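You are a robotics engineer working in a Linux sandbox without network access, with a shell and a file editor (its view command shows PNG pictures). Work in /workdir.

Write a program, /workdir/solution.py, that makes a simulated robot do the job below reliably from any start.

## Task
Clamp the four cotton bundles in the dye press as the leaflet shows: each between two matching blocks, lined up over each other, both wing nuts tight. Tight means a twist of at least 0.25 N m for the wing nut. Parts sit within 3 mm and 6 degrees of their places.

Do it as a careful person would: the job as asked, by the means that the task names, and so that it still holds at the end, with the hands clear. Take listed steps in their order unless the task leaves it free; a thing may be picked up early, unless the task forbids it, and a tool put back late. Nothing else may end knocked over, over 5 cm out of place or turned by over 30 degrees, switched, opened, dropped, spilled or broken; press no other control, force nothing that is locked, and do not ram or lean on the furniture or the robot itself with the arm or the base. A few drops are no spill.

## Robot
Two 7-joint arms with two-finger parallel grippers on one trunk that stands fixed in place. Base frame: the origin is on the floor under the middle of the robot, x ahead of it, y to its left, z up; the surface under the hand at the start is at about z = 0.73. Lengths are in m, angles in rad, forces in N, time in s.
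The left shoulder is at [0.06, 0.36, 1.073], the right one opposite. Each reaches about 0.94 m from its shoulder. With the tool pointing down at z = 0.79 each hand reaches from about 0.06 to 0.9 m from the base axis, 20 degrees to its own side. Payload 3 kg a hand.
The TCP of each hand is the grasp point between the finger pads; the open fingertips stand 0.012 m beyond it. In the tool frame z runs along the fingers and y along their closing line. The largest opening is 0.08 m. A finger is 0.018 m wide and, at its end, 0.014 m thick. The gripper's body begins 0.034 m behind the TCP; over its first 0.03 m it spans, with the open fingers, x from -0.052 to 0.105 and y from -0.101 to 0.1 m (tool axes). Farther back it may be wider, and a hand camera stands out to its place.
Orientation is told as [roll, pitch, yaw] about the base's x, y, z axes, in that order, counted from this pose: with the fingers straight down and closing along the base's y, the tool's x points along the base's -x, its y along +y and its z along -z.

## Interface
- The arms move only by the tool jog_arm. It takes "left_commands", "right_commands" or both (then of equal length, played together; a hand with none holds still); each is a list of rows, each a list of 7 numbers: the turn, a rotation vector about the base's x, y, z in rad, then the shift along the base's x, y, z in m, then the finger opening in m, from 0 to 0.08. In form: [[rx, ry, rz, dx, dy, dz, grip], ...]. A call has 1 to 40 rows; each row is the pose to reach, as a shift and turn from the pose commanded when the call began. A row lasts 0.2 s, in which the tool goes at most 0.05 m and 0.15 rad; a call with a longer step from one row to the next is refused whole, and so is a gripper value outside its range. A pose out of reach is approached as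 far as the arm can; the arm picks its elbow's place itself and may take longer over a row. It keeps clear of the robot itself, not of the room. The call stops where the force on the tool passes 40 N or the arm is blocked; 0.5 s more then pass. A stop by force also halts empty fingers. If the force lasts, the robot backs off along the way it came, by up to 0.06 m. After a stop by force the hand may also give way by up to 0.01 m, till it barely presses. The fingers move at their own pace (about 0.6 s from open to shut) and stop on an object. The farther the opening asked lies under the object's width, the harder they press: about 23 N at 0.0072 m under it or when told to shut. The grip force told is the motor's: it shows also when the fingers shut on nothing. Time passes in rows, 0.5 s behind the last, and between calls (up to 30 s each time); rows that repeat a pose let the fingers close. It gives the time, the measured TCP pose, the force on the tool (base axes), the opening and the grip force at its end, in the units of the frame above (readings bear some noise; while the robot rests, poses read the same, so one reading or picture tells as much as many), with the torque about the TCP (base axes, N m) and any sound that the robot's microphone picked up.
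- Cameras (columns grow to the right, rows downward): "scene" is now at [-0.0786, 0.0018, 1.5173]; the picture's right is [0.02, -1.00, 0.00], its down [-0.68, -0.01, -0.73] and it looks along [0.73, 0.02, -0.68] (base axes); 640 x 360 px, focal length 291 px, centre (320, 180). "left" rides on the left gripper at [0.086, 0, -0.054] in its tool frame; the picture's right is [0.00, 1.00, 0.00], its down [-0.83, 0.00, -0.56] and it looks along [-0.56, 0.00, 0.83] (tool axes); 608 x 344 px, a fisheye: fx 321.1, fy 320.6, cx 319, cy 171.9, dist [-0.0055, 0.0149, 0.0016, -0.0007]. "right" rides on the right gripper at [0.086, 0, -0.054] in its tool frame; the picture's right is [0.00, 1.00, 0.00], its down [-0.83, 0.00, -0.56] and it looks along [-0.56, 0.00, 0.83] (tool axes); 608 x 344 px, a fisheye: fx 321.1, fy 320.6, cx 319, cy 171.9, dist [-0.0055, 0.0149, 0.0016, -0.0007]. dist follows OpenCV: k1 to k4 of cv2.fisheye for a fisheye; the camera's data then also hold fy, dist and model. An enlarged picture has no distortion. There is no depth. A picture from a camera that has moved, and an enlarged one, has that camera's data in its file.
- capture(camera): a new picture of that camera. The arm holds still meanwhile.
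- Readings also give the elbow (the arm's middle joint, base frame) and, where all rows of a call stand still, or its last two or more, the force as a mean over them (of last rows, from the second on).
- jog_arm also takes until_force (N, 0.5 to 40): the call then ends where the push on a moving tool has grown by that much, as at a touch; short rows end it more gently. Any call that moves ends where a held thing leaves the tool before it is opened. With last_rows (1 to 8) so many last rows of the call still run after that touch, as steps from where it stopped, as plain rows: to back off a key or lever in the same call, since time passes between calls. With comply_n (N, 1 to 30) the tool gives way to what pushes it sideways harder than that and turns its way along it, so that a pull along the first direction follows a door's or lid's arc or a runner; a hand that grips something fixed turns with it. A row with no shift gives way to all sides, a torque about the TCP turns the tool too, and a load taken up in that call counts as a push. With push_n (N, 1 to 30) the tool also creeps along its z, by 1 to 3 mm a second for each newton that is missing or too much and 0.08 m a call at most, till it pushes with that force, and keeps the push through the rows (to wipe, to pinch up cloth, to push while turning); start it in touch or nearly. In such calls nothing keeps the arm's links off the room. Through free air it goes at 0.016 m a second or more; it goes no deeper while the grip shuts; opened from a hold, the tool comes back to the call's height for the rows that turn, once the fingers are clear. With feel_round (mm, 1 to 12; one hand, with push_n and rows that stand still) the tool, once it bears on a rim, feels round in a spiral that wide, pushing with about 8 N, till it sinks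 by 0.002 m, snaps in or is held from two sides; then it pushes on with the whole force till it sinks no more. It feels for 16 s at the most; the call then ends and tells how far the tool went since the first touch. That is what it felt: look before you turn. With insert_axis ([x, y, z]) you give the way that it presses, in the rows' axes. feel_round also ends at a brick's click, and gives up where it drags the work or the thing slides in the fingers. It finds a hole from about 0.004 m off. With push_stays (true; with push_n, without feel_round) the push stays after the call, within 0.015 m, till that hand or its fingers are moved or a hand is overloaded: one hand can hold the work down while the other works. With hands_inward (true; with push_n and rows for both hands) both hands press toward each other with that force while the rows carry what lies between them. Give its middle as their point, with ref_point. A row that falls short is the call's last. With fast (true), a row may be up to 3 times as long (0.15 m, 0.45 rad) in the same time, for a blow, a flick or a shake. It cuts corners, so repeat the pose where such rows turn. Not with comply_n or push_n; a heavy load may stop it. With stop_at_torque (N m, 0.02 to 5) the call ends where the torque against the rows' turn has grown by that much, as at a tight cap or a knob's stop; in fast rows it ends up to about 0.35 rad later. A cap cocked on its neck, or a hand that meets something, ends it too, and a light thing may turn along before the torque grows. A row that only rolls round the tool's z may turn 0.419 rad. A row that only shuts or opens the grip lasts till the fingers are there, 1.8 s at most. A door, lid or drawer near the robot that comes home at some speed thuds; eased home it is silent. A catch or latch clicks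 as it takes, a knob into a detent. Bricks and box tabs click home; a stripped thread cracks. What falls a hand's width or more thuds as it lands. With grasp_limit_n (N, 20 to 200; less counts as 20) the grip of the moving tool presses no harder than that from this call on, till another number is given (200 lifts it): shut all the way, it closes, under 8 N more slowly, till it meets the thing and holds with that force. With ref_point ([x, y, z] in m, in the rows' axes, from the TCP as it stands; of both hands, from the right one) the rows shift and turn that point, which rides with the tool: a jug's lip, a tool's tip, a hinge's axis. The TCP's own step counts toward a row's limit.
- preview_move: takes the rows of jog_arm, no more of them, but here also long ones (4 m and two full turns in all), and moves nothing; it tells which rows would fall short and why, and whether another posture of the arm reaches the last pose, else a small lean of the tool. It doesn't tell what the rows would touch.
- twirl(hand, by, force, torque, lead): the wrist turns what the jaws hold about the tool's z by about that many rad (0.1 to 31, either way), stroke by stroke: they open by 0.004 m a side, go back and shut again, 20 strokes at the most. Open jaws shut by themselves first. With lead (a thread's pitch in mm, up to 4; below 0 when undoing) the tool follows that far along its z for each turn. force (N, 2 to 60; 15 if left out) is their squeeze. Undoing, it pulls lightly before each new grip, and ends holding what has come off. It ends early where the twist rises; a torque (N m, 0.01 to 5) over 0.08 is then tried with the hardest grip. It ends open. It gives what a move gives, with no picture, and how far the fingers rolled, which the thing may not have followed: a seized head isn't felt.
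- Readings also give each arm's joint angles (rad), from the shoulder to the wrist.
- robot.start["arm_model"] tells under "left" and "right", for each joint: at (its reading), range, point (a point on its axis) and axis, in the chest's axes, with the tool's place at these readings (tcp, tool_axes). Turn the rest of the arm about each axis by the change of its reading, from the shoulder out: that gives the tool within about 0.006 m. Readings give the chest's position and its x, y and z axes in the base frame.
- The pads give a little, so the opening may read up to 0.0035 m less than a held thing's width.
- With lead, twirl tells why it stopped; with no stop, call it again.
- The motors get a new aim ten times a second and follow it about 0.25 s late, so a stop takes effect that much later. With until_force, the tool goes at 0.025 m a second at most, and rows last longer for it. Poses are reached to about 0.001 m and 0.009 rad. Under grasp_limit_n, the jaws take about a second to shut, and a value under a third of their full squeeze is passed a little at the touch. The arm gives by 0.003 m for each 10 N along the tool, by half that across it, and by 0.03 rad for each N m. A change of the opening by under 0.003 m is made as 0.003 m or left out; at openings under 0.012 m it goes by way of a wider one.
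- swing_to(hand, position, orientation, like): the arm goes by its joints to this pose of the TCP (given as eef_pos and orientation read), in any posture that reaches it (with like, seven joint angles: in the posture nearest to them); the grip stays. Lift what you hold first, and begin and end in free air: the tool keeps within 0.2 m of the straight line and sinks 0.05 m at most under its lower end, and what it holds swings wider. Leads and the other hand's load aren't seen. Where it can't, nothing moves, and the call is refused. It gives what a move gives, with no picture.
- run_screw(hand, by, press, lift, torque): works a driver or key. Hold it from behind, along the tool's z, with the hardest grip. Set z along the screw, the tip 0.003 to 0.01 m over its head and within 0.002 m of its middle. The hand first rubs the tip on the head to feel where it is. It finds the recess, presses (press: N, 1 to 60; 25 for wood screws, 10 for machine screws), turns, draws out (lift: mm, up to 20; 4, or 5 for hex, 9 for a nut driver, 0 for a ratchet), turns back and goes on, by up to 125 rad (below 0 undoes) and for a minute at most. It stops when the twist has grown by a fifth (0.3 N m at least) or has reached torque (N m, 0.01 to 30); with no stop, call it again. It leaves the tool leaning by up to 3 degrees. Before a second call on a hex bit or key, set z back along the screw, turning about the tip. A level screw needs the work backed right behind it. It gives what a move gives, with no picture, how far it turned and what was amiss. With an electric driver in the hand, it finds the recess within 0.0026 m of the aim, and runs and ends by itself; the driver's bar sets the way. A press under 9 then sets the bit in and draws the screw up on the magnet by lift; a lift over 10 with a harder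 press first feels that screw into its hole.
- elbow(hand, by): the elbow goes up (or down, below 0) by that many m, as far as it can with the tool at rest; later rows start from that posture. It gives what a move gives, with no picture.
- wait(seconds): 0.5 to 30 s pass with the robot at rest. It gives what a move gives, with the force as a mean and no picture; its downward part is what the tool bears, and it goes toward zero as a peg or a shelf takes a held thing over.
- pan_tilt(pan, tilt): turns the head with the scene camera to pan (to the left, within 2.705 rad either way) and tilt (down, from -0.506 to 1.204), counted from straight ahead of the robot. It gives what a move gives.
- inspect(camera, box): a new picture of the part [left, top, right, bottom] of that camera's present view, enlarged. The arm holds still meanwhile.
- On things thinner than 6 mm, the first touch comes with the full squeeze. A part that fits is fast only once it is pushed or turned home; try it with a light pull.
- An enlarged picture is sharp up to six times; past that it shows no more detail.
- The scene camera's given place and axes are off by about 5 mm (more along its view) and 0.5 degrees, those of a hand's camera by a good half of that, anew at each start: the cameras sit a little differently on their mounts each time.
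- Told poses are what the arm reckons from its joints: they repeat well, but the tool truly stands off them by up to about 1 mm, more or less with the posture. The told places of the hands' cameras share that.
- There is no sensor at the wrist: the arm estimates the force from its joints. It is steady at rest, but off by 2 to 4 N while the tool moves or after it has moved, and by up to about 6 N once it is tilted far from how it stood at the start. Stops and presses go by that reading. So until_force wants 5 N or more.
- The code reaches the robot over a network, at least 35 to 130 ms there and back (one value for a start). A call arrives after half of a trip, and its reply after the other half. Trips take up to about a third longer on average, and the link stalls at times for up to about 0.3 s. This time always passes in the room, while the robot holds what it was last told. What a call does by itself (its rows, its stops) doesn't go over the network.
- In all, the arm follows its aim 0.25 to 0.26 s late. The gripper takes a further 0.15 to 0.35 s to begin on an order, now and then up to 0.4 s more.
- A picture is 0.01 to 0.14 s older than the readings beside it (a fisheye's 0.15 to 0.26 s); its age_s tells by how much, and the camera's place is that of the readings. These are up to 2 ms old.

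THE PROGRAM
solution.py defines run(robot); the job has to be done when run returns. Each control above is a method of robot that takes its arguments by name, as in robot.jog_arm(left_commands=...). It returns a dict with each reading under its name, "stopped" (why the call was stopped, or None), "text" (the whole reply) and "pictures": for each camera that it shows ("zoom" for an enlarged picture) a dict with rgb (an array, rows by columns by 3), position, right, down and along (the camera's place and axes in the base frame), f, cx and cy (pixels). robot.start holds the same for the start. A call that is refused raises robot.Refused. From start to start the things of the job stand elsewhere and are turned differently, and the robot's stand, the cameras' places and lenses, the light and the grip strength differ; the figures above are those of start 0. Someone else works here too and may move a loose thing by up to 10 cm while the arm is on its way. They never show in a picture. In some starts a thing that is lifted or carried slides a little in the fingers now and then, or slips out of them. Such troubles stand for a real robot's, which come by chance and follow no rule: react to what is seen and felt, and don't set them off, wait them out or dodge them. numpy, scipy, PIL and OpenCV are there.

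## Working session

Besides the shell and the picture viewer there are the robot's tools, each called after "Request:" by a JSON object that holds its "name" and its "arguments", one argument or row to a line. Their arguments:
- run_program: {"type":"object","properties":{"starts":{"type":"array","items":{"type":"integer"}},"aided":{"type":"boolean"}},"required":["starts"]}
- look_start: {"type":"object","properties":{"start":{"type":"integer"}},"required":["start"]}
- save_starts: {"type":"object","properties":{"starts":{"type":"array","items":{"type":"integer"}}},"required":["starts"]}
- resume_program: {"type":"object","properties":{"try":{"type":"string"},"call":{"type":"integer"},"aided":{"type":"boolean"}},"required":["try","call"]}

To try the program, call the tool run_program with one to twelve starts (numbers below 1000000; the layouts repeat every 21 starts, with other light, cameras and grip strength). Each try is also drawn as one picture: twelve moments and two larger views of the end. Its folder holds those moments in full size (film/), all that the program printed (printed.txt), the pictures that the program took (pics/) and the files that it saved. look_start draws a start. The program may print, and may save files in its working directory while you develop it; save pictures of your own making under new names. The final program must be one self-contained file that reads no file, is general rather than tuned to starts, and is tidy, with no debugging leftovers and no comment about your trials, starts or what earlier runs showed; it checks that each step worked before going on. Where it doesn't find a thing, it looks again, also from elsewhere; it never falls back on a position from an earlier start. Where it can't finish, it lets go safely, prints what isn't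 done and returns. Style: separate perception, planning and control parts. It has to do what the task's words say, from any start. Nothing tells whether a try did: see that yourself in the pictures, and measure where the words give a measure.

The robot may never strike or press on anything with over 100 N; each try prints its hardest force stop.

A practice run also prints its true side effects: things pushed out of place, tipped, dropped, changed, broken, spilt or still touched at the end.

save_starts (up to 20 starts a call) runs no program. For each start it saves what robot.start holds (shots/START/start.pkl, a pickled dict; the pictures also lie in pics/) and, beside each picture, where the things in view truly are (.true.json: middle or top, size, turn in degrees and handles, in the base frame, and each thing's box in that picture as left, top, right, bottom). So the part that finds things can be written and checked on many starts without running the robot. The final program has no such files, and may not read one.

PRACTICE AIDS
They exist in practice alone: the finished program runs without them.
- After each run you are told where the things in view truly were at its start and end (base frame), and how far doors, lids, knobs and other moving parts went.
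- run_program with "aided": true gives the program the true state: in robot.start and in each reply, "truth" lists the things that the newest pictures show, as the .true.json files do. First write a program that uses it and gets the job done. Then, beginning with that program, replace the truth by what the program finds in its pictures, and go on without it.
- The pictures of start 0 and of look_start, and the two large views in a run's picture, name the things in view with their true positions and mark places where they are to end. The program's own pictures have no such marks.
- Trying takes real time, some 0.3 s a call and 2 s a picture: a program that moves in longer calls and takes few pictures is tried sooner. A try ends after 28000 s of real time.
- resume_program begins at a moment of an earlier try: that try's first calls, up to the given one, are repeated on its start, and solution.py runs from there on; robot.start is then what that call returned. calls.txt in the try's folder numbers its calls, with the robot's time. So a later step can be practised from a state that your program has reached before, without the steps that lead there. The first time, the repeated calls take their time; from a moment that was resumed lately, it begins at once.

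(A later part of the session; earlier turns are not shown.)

Request:
{"name": "run_program", "arguments": {
  "starts": [1008,1009,1010,1011,1012,1013,1014,1015,1016,1017,1018,1019]
}}

```text
start 1008: the program ran to its end; ended at 1024 s after 653 calls; force stops 0; side effects: none; picture: runs/082_start1008/film.png
truly, at the start (base frame, m): press base middle [0.794, 0.054, 0.817], turned 177.0 degrees; middle board middle [0.841, 0.314, 0.745], turned -91.0 degrees; clamp bar middle [0.829, -0.286, 0.746], turned -91.0 degrees; triangle block middle [0.654, 0.267, 0.746], turned -91.0 degrees; triangle block middle [0.742, 0.185, 0.746], turned -121.0 degrees; cotton bundle middle [0.635, -0.222, 0.748], turned -97.0 degrees; hexagon block middle [0.744, 0.421, 0.746], turned -66.0 degrees; hexagon block middle [0.652, 0.345, 0.746], turned -96.0 degrees; cotton bundle middle [0.633, -0.321, 0.748], turned -93.0 degrees; round block middle [0.74, 0.265, 0.746], turned -41.0 degrees; round block middle [0.649, 0.189, 0.746], turned -71.0 degrees; cotton bundle middle [0.73, -0.223, 0.748], turned -89.0 degrees; square block middle [0.654, 0.423, 0.746], turned -16.0 degrees; square block middle [0.742, 0.343, 0.746], turned -46.0 degrees; cotton bundle middle [0.728, -0.323, 0.748], turned -85.0 degrees; thick washer middle [0.702, -0.024, 0.743], turned 9.0 degrees
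truly, at the end (base frame, m): press base middle [0.708, -0.014, 0.817], turned -87.0 degrees; middle board middle [0.708, -0.015, 0.813], turned -87.0 degrees; clamp bar middle [0.709, -0.014, 0.868], turned -87.0 degrees; triangle block middle [0.709, 0.027, 0.767], turned -87.0 degrees; triangle block middle [0.704, 0.031, 0.8], turned 33.0 degrees; cotton bundle middle [0.711, -0.057, 0.784], turned -87.0 degrees; hexagon block middle [0.711, -0.056, 0.8], turned -86.0 degrees; hexagon block middle [0.711, -0.056, 0.767], turned -86.0 degrees; cotton bundle middle [0.711, -0.057, 0.838], turned -87.0 degrees; round block middle [0.705, 0.028, 0.854], turned -38.0 degrees; round block middle [0.706, 0.027, 0.822], turned -67.0 degrees; cotton bundle middle [0.705, 0.028, 0.784], turned -87.0 degrees; square block middle [0.711, -0.056, 0.854], turned 4.0 degrees; square block middle [0.712, -0.056, 0.822], turned -87.0 degrees; cotton bundle middle [0.705, 0.028, 0.838], turned -86.0 degrees; thick washer middle [0.701, 0.093, 0.879], turned 12.0 degrees
Looking again: the washer isn't where it was expected
Looking again: stopped in row 4 (left hand): the held thing left the tool; the commanded pose is now the measured one
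Looking again: stopped in row 4 (right hand): the held thing left the tool; the commanded pose is now the measured one
Looking again: no way to get the wing nut to its place
Looking again: no way to get the wing nut to its place
Looking again: no way to get the wing nut to its place
Looking again: no way to get the wing nut to its place
Looking again: no way to get the wing nut to its place
Looking again: no way to get the wing nut to its place
Looking again: no way to get the wing nut to its place
Looking again: no way to get the wing nut to its place
Not done: fitting a wing nut, tightening the wing nuts.

start 1009: the program ran to its end; ended at 1207 s after 735 calls; force stops 0; side effects: none; picture: runs/082_start1009/film.png
truly, at the start (base frame, m): press base middle [0.72, 0.054, 0.817], turned -90.0 degrees; middle board middle [0.778, 0.354, 0.745], turned -90.0 degrees; clamp bar middle [0.782, -0.246, 0.746], turned -90.0 degrees; triangle block middle [0.592, 0.302, 0.746], turned -90.0 degrees; triangle block middle [0.682, 0.223, 0.746], turned -120.0 degrees; cotton bundle middle [0.587, -0.187, 0.748], turned -96.0 degrees; hexagon block middle [0.677, 0.459, 0.746], turned -65.0 degrees; hexagon block middle [0.588, 0.38, 0.746], turned -95.0 degrees; cotton bundle middle [0.588, -0.287, 0.748], turned -92.0 degrees; round block middle [0.679, 0.303, 0.746], turned -40.0 degrees; round block middle [0.589, 0.224, 0.746], turned -70.0 degrees; cotton bundle middle [0.682, -0.186, 0.748], turned -88.0 degrees; square block middle [0.587, 0.458, 0.746], turned -15.0 degrees; square block middle [0.678, 0.381, 0.746], turned -45.0 degrees; cotton bundle middle [0.683, -0.286, 0.748], turned -84.0 degrees; thick washer middle [0.637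, -0.045, 0.743], turned 179.0 degrees
truly, at the end (base frame, m): press base middle [0.719, 0.053, 0.817], turned -90.0 degrees; middle board middle [0.719, 0.052, 0.813], turned -90.0 degrees; clamp bar middle [0.72, 0.054, 0.868], turned -90.0 degrees; triangle block middle [0.724, 0.095, 0.767], turned -90.0 degrees; triangle block middle [0.718, 0.098, 0.8], turned 30.0 degrees; cotton bundle middle [0.719, 0.095, 0.784], turned 0.0 degrees; hexagon block middle [0.719, 0.011, 0.8], turned -90.0 degrees; hexagon block middle [0.718, 0.011, 0.767], turned -90.0 degrees; cotton bundle middle [0.719, 0.011, 0.838], turned -90.0 degrees; round block middle [0.719, 0.096, 0.855], turned -72.0 degrees; round block middle [0.719, 0.094, 0.822], turned -69.0 degrees; cotton bundle middle [0.719, 0.011, 0.784], turned -90.0 degrees; square block middle [0.718, 0.01, 0.822], turned 0.0 degrees; square block middle [0.719, 0.011, 0.854], turned -90.0 degrees; cotton bundle middle [0.719, 0.095, 0.838], turned 0.0 degrees; thick washer middle [0.719, -0.054, 0.879], turned 179.0 degrees
Looking again: stopped in row 8 (left hand): the held thing left the tool; the commanded pose is now the measured one
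Looking again: stopped in row 4 (right hand): the held thing left the tool; the commanded pose is now the measured one
Done: the bundles are clamped and both wing nuts are tight.

start 1010: the program ran to its end; ended at 1349 s after 803 calls; force stops 0; side effects: none; picture: runs/082_start1010/film.png
truly, at the start (base frame, m): press base middle [0.864, 0.024, 0.817], turned -90.0 degrees; middle board middle [0.923, 0.324, 0.745], turned -90.0 degrees; clamp bar middle [0.924, -0.276, 0.746], turned -90.0 degrees; triangle block middle [0.737, 0.273, 0.746], turned -90.0 degrees; triangle block middle [0.827, 0.193, 0.746], turned -120.0 degrees; cotton bundle middle [0.729, -0.216, 0.748], turned -96.0 degrees; hexagon block middle [0.823, 0.429, 0.746], turned -65.0 degrees; hexagon block middle [0.733, 0.351, 0.746], turned -95.0 degrees; cotton bundle middle [0.729, -0.316, 0.748], turned -92.0 degrees; round block middle [0.823, 0.273, 0.746], turned -40.0 degrees; round block middle [0.733, 0.195, 0.746], turned -70.0 degrees; cotton bundle middle [0.824, -0.216, 0.748], turned -88.0 degrees; square block middle [0.733, 0.429, 0.746], turned -15.0 degrees; square block middle [0.823, 0.351, 0.746], turned -45.0 degrees; cotton bundle middle [0.824, -0.316, 0.748], turned -84.0 degrees; thick washer middle [0.677, 0.165, 0.743], turned 100.0 degrees
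truly, at the end (base frame, m): press base middle [0.733, -0.001, 0.817], turned -92.0 degrees; middle board middle [0.733, -0.001, 0.813], turned -92.0 degrees; clamp bar middle [0.734, -0.002, 0.868], turned -92.0 degrees; triangle block middle [0.739, 0.04, 0.767], turned -92.0 degrees; triangle block middle [0.739, 0.04, 0.8], turned -91.0 degrees; cotton bundle middle [0.734, 0.041, 0.784], turned -92.0 degrees; hexagon block middle [0.731, -0.043, 0.8], turned -91.0 degrees; hexagon block middle [0.732, -0.042, 0.767], turned -92.0 degrees; cotton bundle middle [0.732, -0.044, 0.784], turned -92.0 degrees; round block middle [0.735, 0.041, 0.855], turned -42.0 degrees; round block middle [0.735, 0.041, 0.822], turned -87.0 degrees; cotton bundle middle [0.732, -0.044, 0.838], turned -92.0 degrees; square block middle [0.732, -0.043, 0.822], turned -2.0 degrees; square block middle [0.732, -0.042, 0.854], turned -92.0 degrees; cotton bundle middle [0.734, 0.041, 0.838], turned -91.0 degrees; thick washer middle [0.736, 0.107, 0.88], turned 98.0 degrees
Done: the bundles are clamped and both wing nuts are tight.

start 1011: the program ran to its end; ended at 1155 s after 696 calls; force stops 0; side effects: none; picture: runs/082_start1011/film.png
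truly, at the start (base frame, m): press base middle [0.777, -0.035, 0.817], turned -90.0 degrees; middle board middle [0.837, 0.265, 0.745], turned -90.0 degrees; clamp bar middle [0.836, -0.335, 0.746], turned -90.0 degrees; triangle block middle [0.651, 0.214, 0.746], turned -90.0 degrees; triangle block middle [0.74, 0.134, 0.746], turned -120.0 degrees; cotton bundle middle [0.641, -0.275, 0.748], turned -96.0 degrees; hexagon block middle [0.737, 0.37, 0.746], turned -65.0 degrees; hexagon block middle [0.647, 0.292, 0.746], turned -95.0 degrees; cotton bundle middle [0.641, -0.375, 0.748], turned -92.0 degrees; round block middle [0.737, 0.214, 0.746], turned -40.0 degrees; round block middle [0.647, 0.136, 0.746], turned -70.0 degrees; cotton bundle middle [0.736, -0.275, 0.748], turned -88.0 degrees; square block middle [0.647, 0.37, 0.746], turned -15.0 degrees; square block middle [0.737, 0.292, 0.746], turned -45.0 degrees; cotton bundle middle [0.736, -0.375, 0.748], turned -84.0 degrees; thick washer middle [0.687, -0.13, 0.743], turned 24.0 degrees
truly, at the end (base frame, m): press base middle [0.713, -0.029, 0.817], turned -89.0 degrees; middle board middle [0.714, -0.029, 0.813], turned -89.0 degrees; clamp bar middle [0.713, -0.028, 0.868], turned -89.0 degrees; triangle block middle [0.717, 0.013, 0.767], turned -89.0 degrees; triangle block middle [0.718, 0.013, 0.8], turned -90.0 degrees; cotton bundle middle [0.715, -0.072, 0.784], turned -89.0 degrees; hexagon block middle [0.714, -0.07, 0.8], turned -89.0 degrees; hexagon block middle [0.715, -0.07, 0.767], turned -89.0 degrees; cotton bundle middle [0.715, -0.071, 0.838], turned -89.0 degrees; round block middle [0.713, 0.013, 0.822], turned -39.0 degrees; round block middle [0.714, 0.014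, 0.854], turned -99.0 degrees; cotton bundle middle [0.714, 0.013, 0.784], turned -89.0 degrees; square block middle [0.715, -0.071, 0.821], turned 0.0 degrees; square block middle [0.715, -0.071, 0.854], turned -89.0 degrees; cotton bundle middle [0.714, 0.014, 0.838], turned -89.0 degrees; thick washer middle [0.715, -0.137, 0.879], turned 24.0 degrees
Done: the bundles are clamped and both wing nuts are tight.

start 1012: the program ran to its end; ended at 1277 s after 793 calls; force stops 0; side effects: none; picture: runs/082_start1012/film.png
truly, at the start (base frame, m): press base middle [0.83, -0.04, 0.817], turned -90.0 degrees; middle board middle [0.888, 0.26, 0.745], turned -90.0 degrees; clamp bar middle [0.891, -0.34, 0.746], turned -90.0 degrees; triangle block middle [0.702, 0.209, 0.746], turned -90.0 degrees; triangle block middle [0.792, 0.129, 0.746], turned -120.0 degrees; cotton bundle middle [0.696, -0.281, 0.748], turned -96.0 degrees; hexagon block middle [0.788, 0.365, 0.746], turned -65.0 degrees; hexagon block middle [0.698, 0.287, 0.746], turned -95.0 degrees; cotton bundle middle [0.696, -0.381, 0.748], turned -92.0 degrees; round block middle [0.788, 0.209, 0.746], turned -40.0 degrees; round block middle [0.699, 0.131, 0.746], turned -70.0 degrees; cotton bundle middle [0.791, -0.28, 0.748], turned -88.0 degrees; square block middle [0.698, 0.365, 0.746], turned -15.0 degrees; square block middle [0.788, 0.287, 0.746], turned -45.0 degrees; cotton bundle middle [0.791, -0.38, 0.748], turned -84.0 degrees; thick washer middle [0.698, 0.011, 0.743], turned 71.0 degrees
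truly, at the end (base frame, m): press base middle [0.714, -0.03, 0.817], turned -88.0 degrees; middle board middle [0.714, -0.031, 0.813], turned -88.0 degrees; clamp bar middle [0.714, -0.03, 0.868], turned -88.0 degrees; triangle block middle [0.716, 0.011, 0.767], turned -88.0 degrees; triangle block middle [0.711, 0.009, 0.8], turned 152.0 degrees; cotton bundle middle [0.716, -0.072, 0.784], turned -88.0 degrees; hexagon block middle [0.716, -0.071, 0.8], turned -88.0 degrees; hexagon block middle [0.716, -0.072, 0.767], turned -88.0 degrees; cotton bundle middle [0.712, 0.012, 0.838], turned -88.0 degrees; round block middle [0.713, 0.012, 0.822], turned -39.0 degrees; round block middle [0.713, 0.011, 0.855], turned -68.0 degrees; cotton bundle middle [0.712, 0.012, 0.784], turned -88.0 degrees; square block middle [0.716, -0.072, 0.854], turned 3.0 degrees; square block middle [0.716, -0.073, 0.822], turned 2.0 degrees; cotton bundle middle [0.716, -0.073, 0.838], turned -88.0 degrees; thick washer middle [0.71, 0.078, 0.88], turned 68.0 degrees
Looking again: the round block isn't where it was expected
Done: the bundles are clamped and both wing nuts are tight.

start 1013: the program ran to its end; ended at 1054 s after 643 calls; force stops 0; side effects: none; picture: runs/082_start1013/film.png
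truly, at the start (base frame, m): press base middle [0.673, -0.042, 0.817], turned -90.0 degrees; middle board middle [0.732, 0.258, 0.745], turned -90.0 degrees; clamp bar middle [0.734, -0.342, 0.746], turned -90.0 degrees; triangle block middle [0.546, 0.207, 0.746], turned -90.0 degrees; triangle block middle [0.636, 0.127, 0.746], turned -120.0 degrees; cotton bundle middle [0.539, -0.282, 0.748], turned -96.0 degrees; hexagon block middle [0.632, 0.363, 0.746], turned -65.0 degrees; hexagon block middle [0.542, 0.285, 0.746], turned -95.0 degrees; cotton bundle middle [0.539, -0.382, 0.748], turned -92.0 degrees; round block middle [0.632, 0.207, 0.746], turned -40.0 degrees; round block middle [0.542, 0.129, 0.746], turned -70.0 degrees; cotton bundle middle [0.634, -0.282, 0.748], turned -88.0 degrees; square block middle [0.542, 0.363, 0.746], turned -15.0 degrees; square block middle [0.632, 0.285, 0.746], turned -45.0 degrees; cotton bundle middle [0.634, -0.382, 0.748], turned -84.0 degrees; thick washer middle [0.534, -0.031, 0.743], turned 19.0 degrees
truly, at the end (base frame, m): press base middle [0.673, -0.042, 0.817], turned -90.0 degrees; middle board middle [0.674, -0.042, 0.813], turned -90.0 degrees; clamp bar middle [0.674, -0.041, 0.868], turned -90.0 degrees; triangle block middle [0.677, 0.0, 0.767], turned -89.0 degrees; triangle block middle [0.671, 0.003, 0.8], turned 30.0 degrees; cotton bundle middle [0.674, -0.084, 0.784], turned -90.0 degrees; hexagon block middle [0.674, -0.084, 0.8], turned -90.0 degrees; hexagon block middle [0.674, -0.084, 0.767], turned -90.0 degrees; cotton bundle middle [0.673, -0.084, 0.838], turned -90.0 degrees; round block middle [0.673, 0.0, 0.855], turned -40.0 degrees; round block middle [0.674, 0.0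, 0.822], turned -69.0 degrees; cotton bundle middle [0.673, 0.001, 0.784], turned -89.0 degrees; square block middle [0.673, -0.084, 0.821], turned 0.0 degrees; square block middle [0.674, -0.084, 0.854], turned -89.0 degrees; cotton bundle middle [0.673, 0.0, 0.838], turned -90.0 degrees; thick washer middle [0.673, 0.066, 0.88], turned 27.0 degrees
Looking again: the cotton bundle isn't where it was expected
Done: the bundles are clamped and both wing nuts are tight.

start 1014: the program ran to its end; ended at 832 s after 458 calls; force stops 0; side effects: none; picture: runs/082_start1014/film.png
truly, at the start (base frame, m): press base middle [0.872, -0.006, 0.817], turned -90.0 degrees; middle board middle [0.934, 0.294, 0.745], turned -90.0 degrees; clamp bar middle [0.929, -0.306, 0.746], turned -90.0 degrees; triangle block middle [0.747, 0.244, 0.746], turned -90.0 degrees; triangle block middle [0.836, 0.163, 0.746], turned -120.0 degrees; cotton bundle middle [0.735, -0.245, 0.748], turned -96.0 degrees; hexagon block middle [0.835, 0.399, 0.746], turned -65.0 degrees; hexagon block middle [0.744, 0.322, 0.746], turned -95.0 degrees; cotton bundle middle [0.734, -0.345, 0.748], turned -92.0 degrees; round block middle [0.833, 0.243, 0.746], turned -40.0 degrees; round block middle [0.743, 0.166, 0.746], turned -70.0 degrees; cotton bundle middle [0.83, -0.246, 0.748], turned -88.0 degrees; square block middle [0.745, 0.4, 0.746], turned -15.0 degrees; square block middle [0.834, 0.321, 0.746], turned -45.0 degrees; cotton bundle middle [0.829, -0.346, 0.748], turned -84.0 degrees; thick washer middle [0.781, -0.061, 0.743], turned -144.0 degrees
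truly, at the end (base frame, m): press base middle [0.717, -0.031, 0.817], turned -94.0 degrees; middle board middle [0.934, 0.294, 0.745], turned -90.0 degrees; clamp bar middle [0.929, -0.306, 0.746], turned -90.0 degrees; triangle block middle [0.72, 0.013, 0.77], turned -92.0 degrees; triangle block middle [0.833, 0.18, 0.746], turned -120.0 degrees; cotton bundle middle [0.735, -0.244, 0.748], turned -96.0 degrees; hexagon block middle [0.835, 0.4, 0.746], turned -65.0 degrees; hexagon block middle [0.744, 0.322, 0.746], turned -95.0 degrees; cotton bundle middle [0.734, -0.344, 0.748], turned -92.0 degrees; round block middle [0.833, 0.244, 0.746], turned -40.0 degrees; round block middle [0.743, 0.166, 0.746], turned -70.0 degrees; cotton bundle middle [0.83, -0.245, 0.748], turned -88.0 degrees; square block middle [0.745, 0.4, 0.746], turned -15.0 degrees; square block middle [0.834, 0.322, 0.746], turned -45.0 degrees; cotton bundle middle [0.829, -0.345, 0.748], turned -84.0 degrees; thick washer middle [0.743, -0.42, 0.743], turned -144.0 degrees
Looking again: stopped in row 14 (left hand): the held thing left the tool; the commanded pose is now the measured one
Looking again: the fingers met something beside the triangle block
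Looking again: the fingers met something beside the triangle block
Looking again: the fingers met something beside the triangle block
Looking again: the fingers met something beside the triangle block
Looking again: the fingers met something beside the triangle block
Looking again: the fingers met something beside the triangle block
Looking again: the fingers met something beside the triangle block
Looking again: the fingers met something beside the triangle block
Not done: fitting a triangle block, fitting a hexagon block, fitting a cotton bundle, fitting a cotton bundle, fitting a triangle block, fitting a hexagon block, fitting a middle board, fitting a round block, fitting a square block, fitting a cotton bundle, fitting a cotton bundle, fitting a round block, fitting a square block, fitting a clamp bar, fitting a washer, fitting a washer, fitting a wing nut, fitting a wing nut, tightening the wing nuts.

start 1015: the program ran to its end; ended at 1143 s after 721 calls; force stops 0; side effects: none; picture: runs/082_start1015/film.png
truly, at the start (base frame, m): press base middle [0.778, -0.004, 0.817], turned -89.0 degrees; middle board middle [0.831, 0.297, 0.745], turned -89.0 degrees; clamp bar middle [0.844, -0.302, 0.746], turned -89.0 degrees; triangle block middle [0.646, 0.242, 0.746], turned -89.0 degrees; triangle block middle [0.737, 0.164, 0.746], turned -119.0 degrees; cotton bundle middle [0.648, -0.247, 0.748], turned -95.0 degrees; hexagon block middle [0.729, 0.4, 0.746], turned -64.0 degrees; hexagon block middle [0.64, 0.32, 0.746], turned -94.0 degrees; cotton bundle middle [0.65, -0.347, 0.748], turned -91.0 degrees; round block middle [0.732, 0.244, 0.746], turned -39.0 degrees; round block middle [0.644, 0.164, 0.746], turned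 -69.0 degrees; cotton bundle middle [0.743, -0.245, 0.748], turned -87.0 degrees; square block middle [0.639, 0.398, 0.746], turned -14.0 degrees; square block middle [0.73, 0.322, 0.746], turned -44.0 degrees; cotton bundle middle [0.745, -0.345, 0.748], turned -83.0 degrees; thick washer middle [0.625, 0.063, 0.743], turned 145.0 degrees
truly, at the end (base frame, m): press base middle [0.734, 0.0, 0.817], turned -90.0 degrees; middle board middle [0.735, 0.0, 0.813], turned -90.0 degrees; clamp bar middle [0.735, -0.001, 0.868], turned -90.0 degrees; triangle block middle [0.738, 0.042, 0.767], turned -90.0 degrees; triangle block middle [0.736, 0.041, 0.8], turned -90.0 degrees; cotton bundle middle [0.735, -0.043, 0.784], turned -89.0 degrees; hexagon block middle [0.735, -0.042, 0.8], turned -89.0 degrees; hexagon block middle [0.735, -0.043, 0.767], turned -89.0 degrees; cotton bundle middle [0.735, 0.042, 0.838], turned -90.0 degrees; round block middle [0.735, 0.042, 0.855], turned -38.0 degrees; round block middle [0.735, 0.041, 0.822], turned -68.0 degrees; cotton bundle middle [0.734, 0.042, 0.784], turned -90.0 degrees; square block middle [0.736, -0.043, 0.821], turned 1.0 degrees; square block middle [0.735, -0.042, 0.854], turned 0.0 degrees; cotton bundle middle [0.735, -0.041, 0.838], turned -90.0 degrees; thick washer middle [0.735, 0.108, 0.88], turned 145.0 degrees
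Looking again: stopped in row 33 (right hand): the held thing left the tool; the commanded pose is now the measured one
Done: the bundles are clamped and both wing nuts are tight.

start 1016: the program ran to its end; ended at 1051 s after 634 calls; force stops 0; side effects: none; picture: runs/082_start1016/film.png
truly, at the start (base frame, m): press base middle [0.717, -0.037, 0.817], turned -89.0 degrees; middle board middle [0.774, 0.264, 0.745], turned -89.0 degrees; clamp bar middle [0.78, -0.336, 0.746], turned -89.0 degrees; triangle block middle [0.589, 0.211, 0.746], turned -89.0 degrees; triangle block middle [0.679, 0.132, 0.746], turned -119.0 degrees; cotton bundle middle [0.585, -0.278, 0.748], turned -95.0 degrees; hexagon block middle [0.673, 0.368, 0.746], turned -64.0 degrees; hexagon block middle [0.584, 0.289, 0.746], turned -94.0 degrees; cotton bundle middle [0.586, -0.378, 0.748], turned -91.0 degrees; round block middle [0.675, 0.212, 0.746], turned -39.0 degrees; round block middle [0.585, 0.133, 0.746], turned -69.0 degrees; cotton bundle middle [0.68, -0.277, 0.748], turned -87.0 degrees; square block middle [0.583, 0.367, 0.746], turned -14.0 degrees; square block middle [0.674, 0.29, 0.746], turned -44.0 degrees; cotton bundle middle [0.681, -0.377, 0.748], turned -83.0 degrees; thick washer middle [0.538, -0.181, 0.743], turned -136.0 degrees
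truly, at the end (base frame, m): press base middle [0.716, -0.037, 0.817], turned -89.0 degrees; middle board middle [0.717, -0.037, 0.813], turned -89.0 degrees; clamp bar middle [0.717, -0.036, 0.868], turned -89.0 degrees; triangle block middle [0.72, 0.005, 0.767], turned -89.0 degrees; triangle block middle [0.714, 0.008, 0.8], turned 30.0 degrees; cotton bundle middle [0.717, -0.079, 0.784], turned -90.0 degrees; hexagon block middle [0.718, -0.078, 0.8], turned -89.0 degrees; hexagon block middle [0.717, -0.078, 0.767], turned -89.0 degrees; cotton bundle middle [0.717, -0.079, 0.838], turned -89.0 degrees; round block middle [0.716, 0.005, 0.855], turned -39.0 degrees; round block middle [0.716, 0.006, 0.822], turned -69.0 degrees; cotton bundle middle [0.716, 0.005, 0.784], turned -89.0 degrees; square block middle [0.717, -0.078, 0.822], turned 1.0 degrees; square block middle [0.717, -0.078, 0.854], turned 1.0 degrees; cotton bundle middle [0.716, 0.005, 0.838], turned -89.0 degrees; thick washer middle [0.718, -0.145, 0.879], turned -135.0 degrees
Done: the bundles are clamped and both wing nuts are tight.

start 1017: the program ran to its end; ended at 1272 s after 743 calls; force stops 0; side effects: none; picture: runs/082_start1017/film.png
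truly, at the start (base frame, m): press base middle [0.79, 0.024, 0.817], turned 174.0 degrees; middle board middle [0.827, 0.294, 0.745], turned -89.0 degrees; clamp bar middle [0.838, -0.306, 0.746], turned -89.0 degrees; triangle block middle [0.642, 0.24, 0.746], turned -89.0 degrees; triangle block middle [0.733, 0.162, 0.746], turned -119.0 degrees; cotton bundle middle [0.642, -0.249, 0.748], turned -95.0 degrees; hexagon block middle [0.725, 0.397, 0.746], turned -64.0 degrees; hexagon block middle [0.637, 0.318, 0.746], turned -94.0 degrees; cotton bundle middle [0.644, -0.349, 0.748], turned -91.0 degrees; round block middle [0.728, 0.241, 0.746], turned -39.0 degrees; round block middle [0.64, 0.162, 0.746], turned -69.0 degrees; cotton bundle middle [0.737, -0.248, 0.748], turned -87.0 degrees; square block middle [0.635, 0.396, 0.746], turned -14.0 degrees; square block middle [0.727, 0.319, 0.746], turned -44.0 degrees; cotton bundle middle [0.739, -0.347, 0.748], turned -83.0 degrees; thick washer middle [0.69, -0.084, 0.743], turned -38.0 degrees
truly, at the end (base frame, m): press base middle [0.717, -0.032, 0.817], turned -86.0 degrees; middle board middle [0.718, -0.032, 0.813], turned -86.0 degrees; clamp bar middle [0.718, -0.032, 0.868], turned -86.0 degrees; triangle block middle [0.718, 0.01, 0.767], turned -86.0 degrees; triangle block middle [0.712, 0.012, 0.8], turned 34.0 degrees; cotton bundle middle [0.719, -0.074, 0.784], turned -86.0 degrees; hexagon block middle [0.72, -0.075, 0.8], turned -87.0 degrees; hexagon block middle [0.719, -0.074, 0.767], turned -86.0 degrees; cotton bundle middle [0.72, -0.074, 0.838], turned -86.0 degrees; round block middle [0.715, 0.009, 0.855], turned -35.0 degrees; round block middle [0.715, 0.01,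 0.822], turned -65.0 degrees; cotton bundle middle [0.714, 0.01, 0.784], turned -85.0 degrees; square block middle [0.721, -0.076, 0.854], turned 94.0 degrees; square block middle [0.721, -0.073, 0.821], turned -86.0 degrees; cotton bundle middle [0.715, 0.01, 0.838], turned -86.0 degrees; thick washer middle [0.71, 0.076, 0.88], turned -6.0 degrees
Looking again: stopped in row 13 (left hand): the held thing left the tool; the commanded pose is now the measured one
Looking again: the washer isn't where it was expected
Done: the bundles are clamped and both wing nuts are tight.

start 1018: the program ran to its end; ended at 1212 s after 743 calls; force stops 0; side effects: none; picture: runs/082_start1018/film.png
truly, at the start (base frame, m): press base middle [0.791, -0.106, 0.817], turned 84.0 degrees; middle board middle [0.844, 0.217, 0.745], turned -90.0 degrees; clamp bar middle [0.922, -0.439, 0.746], turned 87.0 degrees; triangle block middle [0.658, 0.166, 0.746], turned -90.0 degrees; triangle block middle [0.748, 0.086, 0.746], turned -120.0 degrees; cotton bundle middle [0.65, -0.323, 0.748], turned -96.0 degrees; hexagon block middle [0.744, 0.322, 0.746], turned -65.0 degrees; hexagon block middle [0.654, 0.244, 0.746], turned -95.0 degrees; cotton bundle middle [0.651, -0.423, 0.748], turned -92.0 degrees; round block middle [0.744, 0.166, 0.746], turned -40.0 degrees; round block middle [0.655, 0.088, 0.746], turned -70.0 degrees; cotton bundle middle [0.745, -0.323, 0.748], turned -88.0 degrees; square block middle [0.654, 0.322, 0.746], turned -15.0 degrees; square block middle [0.744, 0.244, 0.746], turned -45.0 degrees; cotton bundle middle [0.746, -0.423, 0.748], turned -84.0 degrees; thick washer middle [0.589, 0.038, 0.743], turned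 81.0 degrees
truly, at the end (base frame, m): press base middle [0.742, -0.029, 0.817], turned 91.0 degrees; middle board middle [0.743, -0.028, 0.813], turned 91.0 degrees; clamp bar middle [0.742, -0.028, 0.868], turned 91.0 degrees; triangle block middle [0.742, -0.074, 0.8], turned -149.0 degrees; triangle block middle [0.745, -0.074, 0.767], turned -149.0 degrees; cotton bundle middle [0.742, 0.014, 0.784], turned -89.0 degrees; hexagon block middle [0.742, 0.014, 0.8], turned -29.0 degrees; hexagon block middle [0.742, 0.014, 0.767], turned -89.0 degrees; cotton bundle middle [0.741, 0.014, 0.838], turned -89.0 degrees; round block middle [0.743, -0.07, 0.855], turned -39.0 degrees; round block middle [0.744, -0.069, 0.822], turned -24.0 degrees; cotton bundle middle [0.741, -0.071, 0.784], turned -89.0 degrees; square block middle [0.743, 0.013, 0.822], turned 1.0 degrees; square block middle [0.741, 0.014, 0.854], turned 1.0 degrees; cotton bundle middle [0.743, -0.071, 0.838], turned -89.0 degrees; thick washer middle [0.741, 0.079, 0.879], turned 82.0 degrees
Done: the bundles are clamped and both wing nuts are tight.

start 1019: the program ran to its end; ended at 1034 s after 648 calls; force stops 0; side effects: none; picture: runs/082_start1019/film.png
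truly, at the start (base frame, m): press base middle [0.731, 0.015, 0.817], turned -90.0 degrees; middle board middle [0.791, 0.315, 0.745], turned -90.0 degrees; clamp bar middle [0.791, -0.285, 0.746], turned -90.0 degrees; triangle block middle [0.605, 0.265, 0.746], turned -90.0 degrees; triangle block middle [0.695, 0.185, 0.746], turned -120.0 degrees; cotton bundle middle [0.596, -0.224, 0.748], turned -96.0 degrees; hexagon block middle [0.692, 0.42, 0.746], turned -65.0 degrees; hexagon block middle [0.601, 0.343, 0.746], turned -95.0 degrees; cotton bundle middle [0.596, -0.324, 0.748], turned -92.0 degrees; round block middle [0.691, 0.264, 0.746], turned -40.0 degrees; round block middle [0.601, 0.187, 0.746], turned -70.0 degrees; cotton bundle middle [0.691, -0.225, 0.748], turned -88.0 degrees; square block middle [0.602, 0.421, 0.746], turned -15.0 degrees; square block middle [0.691, 0.342, 0.746], turned -45.0 degrees; cotton bundle middle [0.691, -0.325, 0.748], turned -84.0 degrees; thick washer middle [0.517, 0.029, 0.743], turned -152.0 degrees
truly, at the end (base frame, m): press base middle [0.73, 0.016, 0.817], turned -90.0 degrees; middle board middle [0.731, 0.015, 0.813], turned -90.0 degrees; clamp bar middle [0.731, 0.016, 0.868], turned -90.0 degrees; triangle block middle [0.735, 0.058, 0.767], turned -90.0 degrees; triangle block middle [0.729, 0.061, 0.8], turned 30.0 degrees; cotton bundle middle [0.731, -0.027, 0.784], turned -90.0 degrees; hexagon block middle [0.731, -0.026, 0.8], turned -90.0 degrees; hexagon block middle [0.73, -0.027, 0.767], turned -90.0 degrees; cotton bundle middle [0.732, -0.027, 0.838], turned -90.0 degrees; round block middle [0.731, 0.057, 0.855], turned -40.0 degrees; round block middle [0.732, 0.058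, 0.822], turned -68.0 degrees; cotton bundle middle [0.731, 0.058, 0.784], turned -90.0 degrees; square block middle [0.732, -0.027, 0.822], turned 1.0 degrees; square block middle [0.731, -0.026, 0.854], turned -90.0 degrees; cotton bundle middle [0.731, 0.059, 0.838], turned -90.0 degrees; thick washer middle [0.731, 0.123, 0.879], turned -152.0 degrees
Looking again: the round block isn't where it was expected
Done: the bundles are clamped and both wing nuts are tight.
```

```bash
cd /workdir; cat dev/pics.py; cat dev/callof.py; ls runs/082_start1008/pics | tail -3; ls runs/082_start1014/pics | tail -3; awk '{print $1, $2, $4}' runs/082_start1008/calls.txt | sed -n 520,570p | tr '\n' ';'
```

```text
"""python3 dev/pics.py folder first last [every] -> /tmp/pics.png"""
import sys,glob,cv2,numpy as np
f,a,b=sys.argv[1],int(sys.argv[2]),int(sys.argv[3]); every=int(sys.argv[4]) if len(sys.argv)>4 else 1
N=lambda s:int(s.split('/')[-1].split('_')[0])
ps=[p for p in sorted(glob.glob(f+'/pics/*.png'),key=N) if a<=N(p)<=b][::every]
cols=int(np.ceil(np.sqrt(len(ps)*1.4))); s=1500//cols; ims=[]
for p in ps:
    im=cv2.imread(p); k=s/max(im.shape[:2]); im=cv2.resize(im,None,fx=k,fy=k,interpolation=cv2.INTER_AREA); t=np.zeros((s,s,3),np.uint8); t[:min(s,im.shape[0]),:min(s,im.shape[1])]=im[:s,:s]
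    cv2.putText(t,str(N(p)),(3,14),0,0.5,(0,255,255),1,cv2.LINE_AA); ims.append(t)
while len(ims)%cols: ims.append(np.zeros_like(ims[0]))
cv2.imwrite('/tmp/pics.png',np.vstack([np.hstack(ims[i:i+cols]) for i in range(0,len(ims),cols)]))
"""python3 dev/callof.py folder pic... -> call numbers"""
import sys,glob
N=lambda s:int(s.split('/')[-1].split('_')[0])
ps=[N(p) for p in sorted(glob.glob(sys.argv[1]+'/pics/*zoom.png'),key=N)]
L=open(sys.argv[1]+'/calls.txt').read().split('\n'); ins=[i for i,l in enumerate(L) if l.endswith('inspect')]
for a in sys.argv[2:]:
    i=ins[ps.index(int(a))]; print(a,' | '.join(L[i:i+9]))
705_zoom.png
706_zoom.json
706_zoom.png
494_zoom.png
499_zoom.json
499_zoom.png
520 799.8 jog_arm;521 803.0 jog_arm;522 804.1 jog_arm;523 805.5 jog_arm;524 806.7 wait;525 806.7 inspect;526 811.6 jog_arm;527 812.8 wait;528 813.0 inspect;529 814.0 jog_arm;530 815.1 jog_arm;531 816.1 jog_arm;532 817.3 wait;533 817.3 inspect;534 818.8 jog_arm;535 822.0 jog_arm;536 823.1 wait;537 823.2 inspect;538 824.3 jog_arm;539 825.5 wait;540 825.5 inspect;541 826.5 jog_arm;542 829.7 jog_arm;543 830.8 jog_arm;544 832.4 jog_arm;545 833.5 wait;546 833.6 inspect;547 838.8 jog_arm;548 840.1 swing_to;549 845.4 jog_arm;550 846.5 wait;551 846.5 inspect;552 847.6 jog_arm;553 849.2 jog_arm;554 850.4 jog_arm;555 851.5 wait;556 851.6 inspect;557 853.2 jog_arm;558 856.0 jog_arm;559 857.1 wait;560 857.1 inspect;561 858.2 jog_arm;562 859.3 wait;563 859.4 inspect;564 860.4 jog_arm;565 862.9 jog_arm;566 865.7 jog_arm;567 870.4 jog_arm;568 871.4 jog_arm;569 876.1 jog_arm;570 877.1 jog_arm;
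```

View /workdir/runs/082_start1008/film.png

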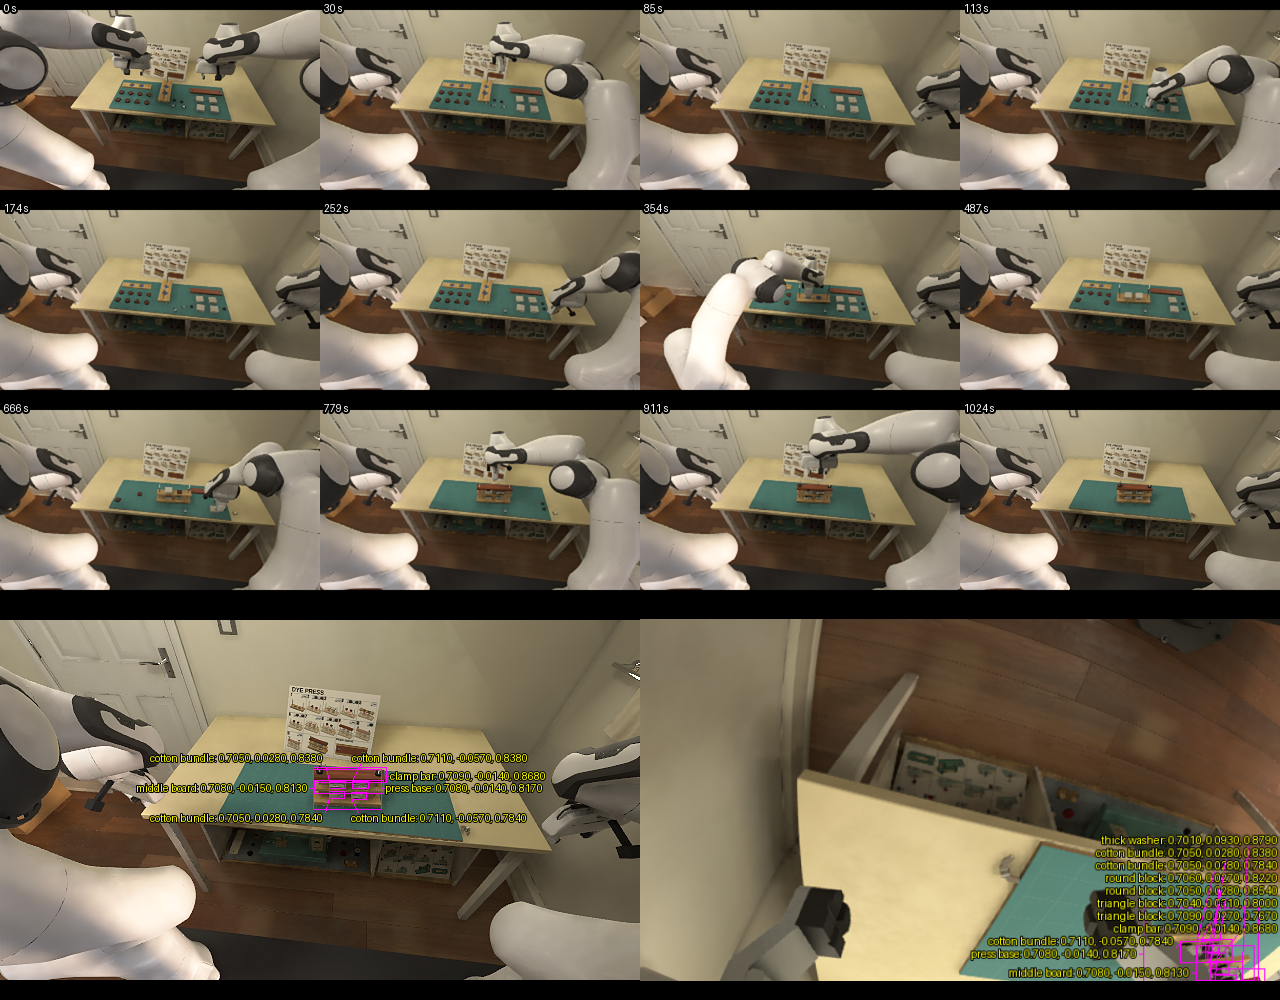

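```bash
cd /workdir && ls runs/082_start1008/pics/*.png | tail -42 | xargs -n1 basename | tr '\n' ' '; python3 dev/pics.py runs/082_start1008 612 642; awk '{print $1, $2, $4}' runs/082_start1008/calls.txt | sed -n 570,600p | tr '\n' ';'
```

```text
586_zoom.png 589_zoom.png 595_zoom.png 600_zoom.png 605_zoom.png 609_zoom.png 612_zoom.png 624_zoom.png 630_zoom.png 635_zoom.png 643_zoom.png 644_zoom.png 647_zoom.png 648_zoom.png 651_zoom.png 652_zoom.png 655_zoom.png 656_zoom.png 659_zoom.png 660_zoom.png 663_zoom.png 664_zoom.png 667_zoom.png 668_zoom.png 672_zoom.png 673_zoom.png 676_zoom.png 677_zoom.png 680_zoom.png 681_zoom.png 684_zoom.png 685_zoom.png 688_zoom.png 689_zoom.png 692_zoom.png 693_zoom.png 696_zoom.png 697_zoom.png 701_zoom.png 702_zoom.png 705_zoom.png 706_zoom.png 570 877.1 jog_arm;571 878.2 jog_arm;572 879.6 jog_arm;573 880.8 wait;574 880.8 inspect;575 886.0 jog_arm;576 887.5 jog_arm;577 889.9 swing_to;578 893.0 jog_arm;579 894.2 wait;580 894.2 inspect;581 895.3 jog_arm;582 896.9 jog_arm;583 898.2 jog_arm;584 899.4 wait;585 899.4 inspect;586 901.0 jog_arm;587 902.1 wait;588 905.0 jog_arm;589 905.8 swing_to;590 910.2 jog_arm;591 911.4 wait;592 911.4 inspect;593 912.0 inspect;594 915.8 jog_arm;595 916.6 swing_to;596 916.6 inspect;597 916.8 inspect;598 923.3 jog_arm;599 924.5 wait;600 924.5 inspect;
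```

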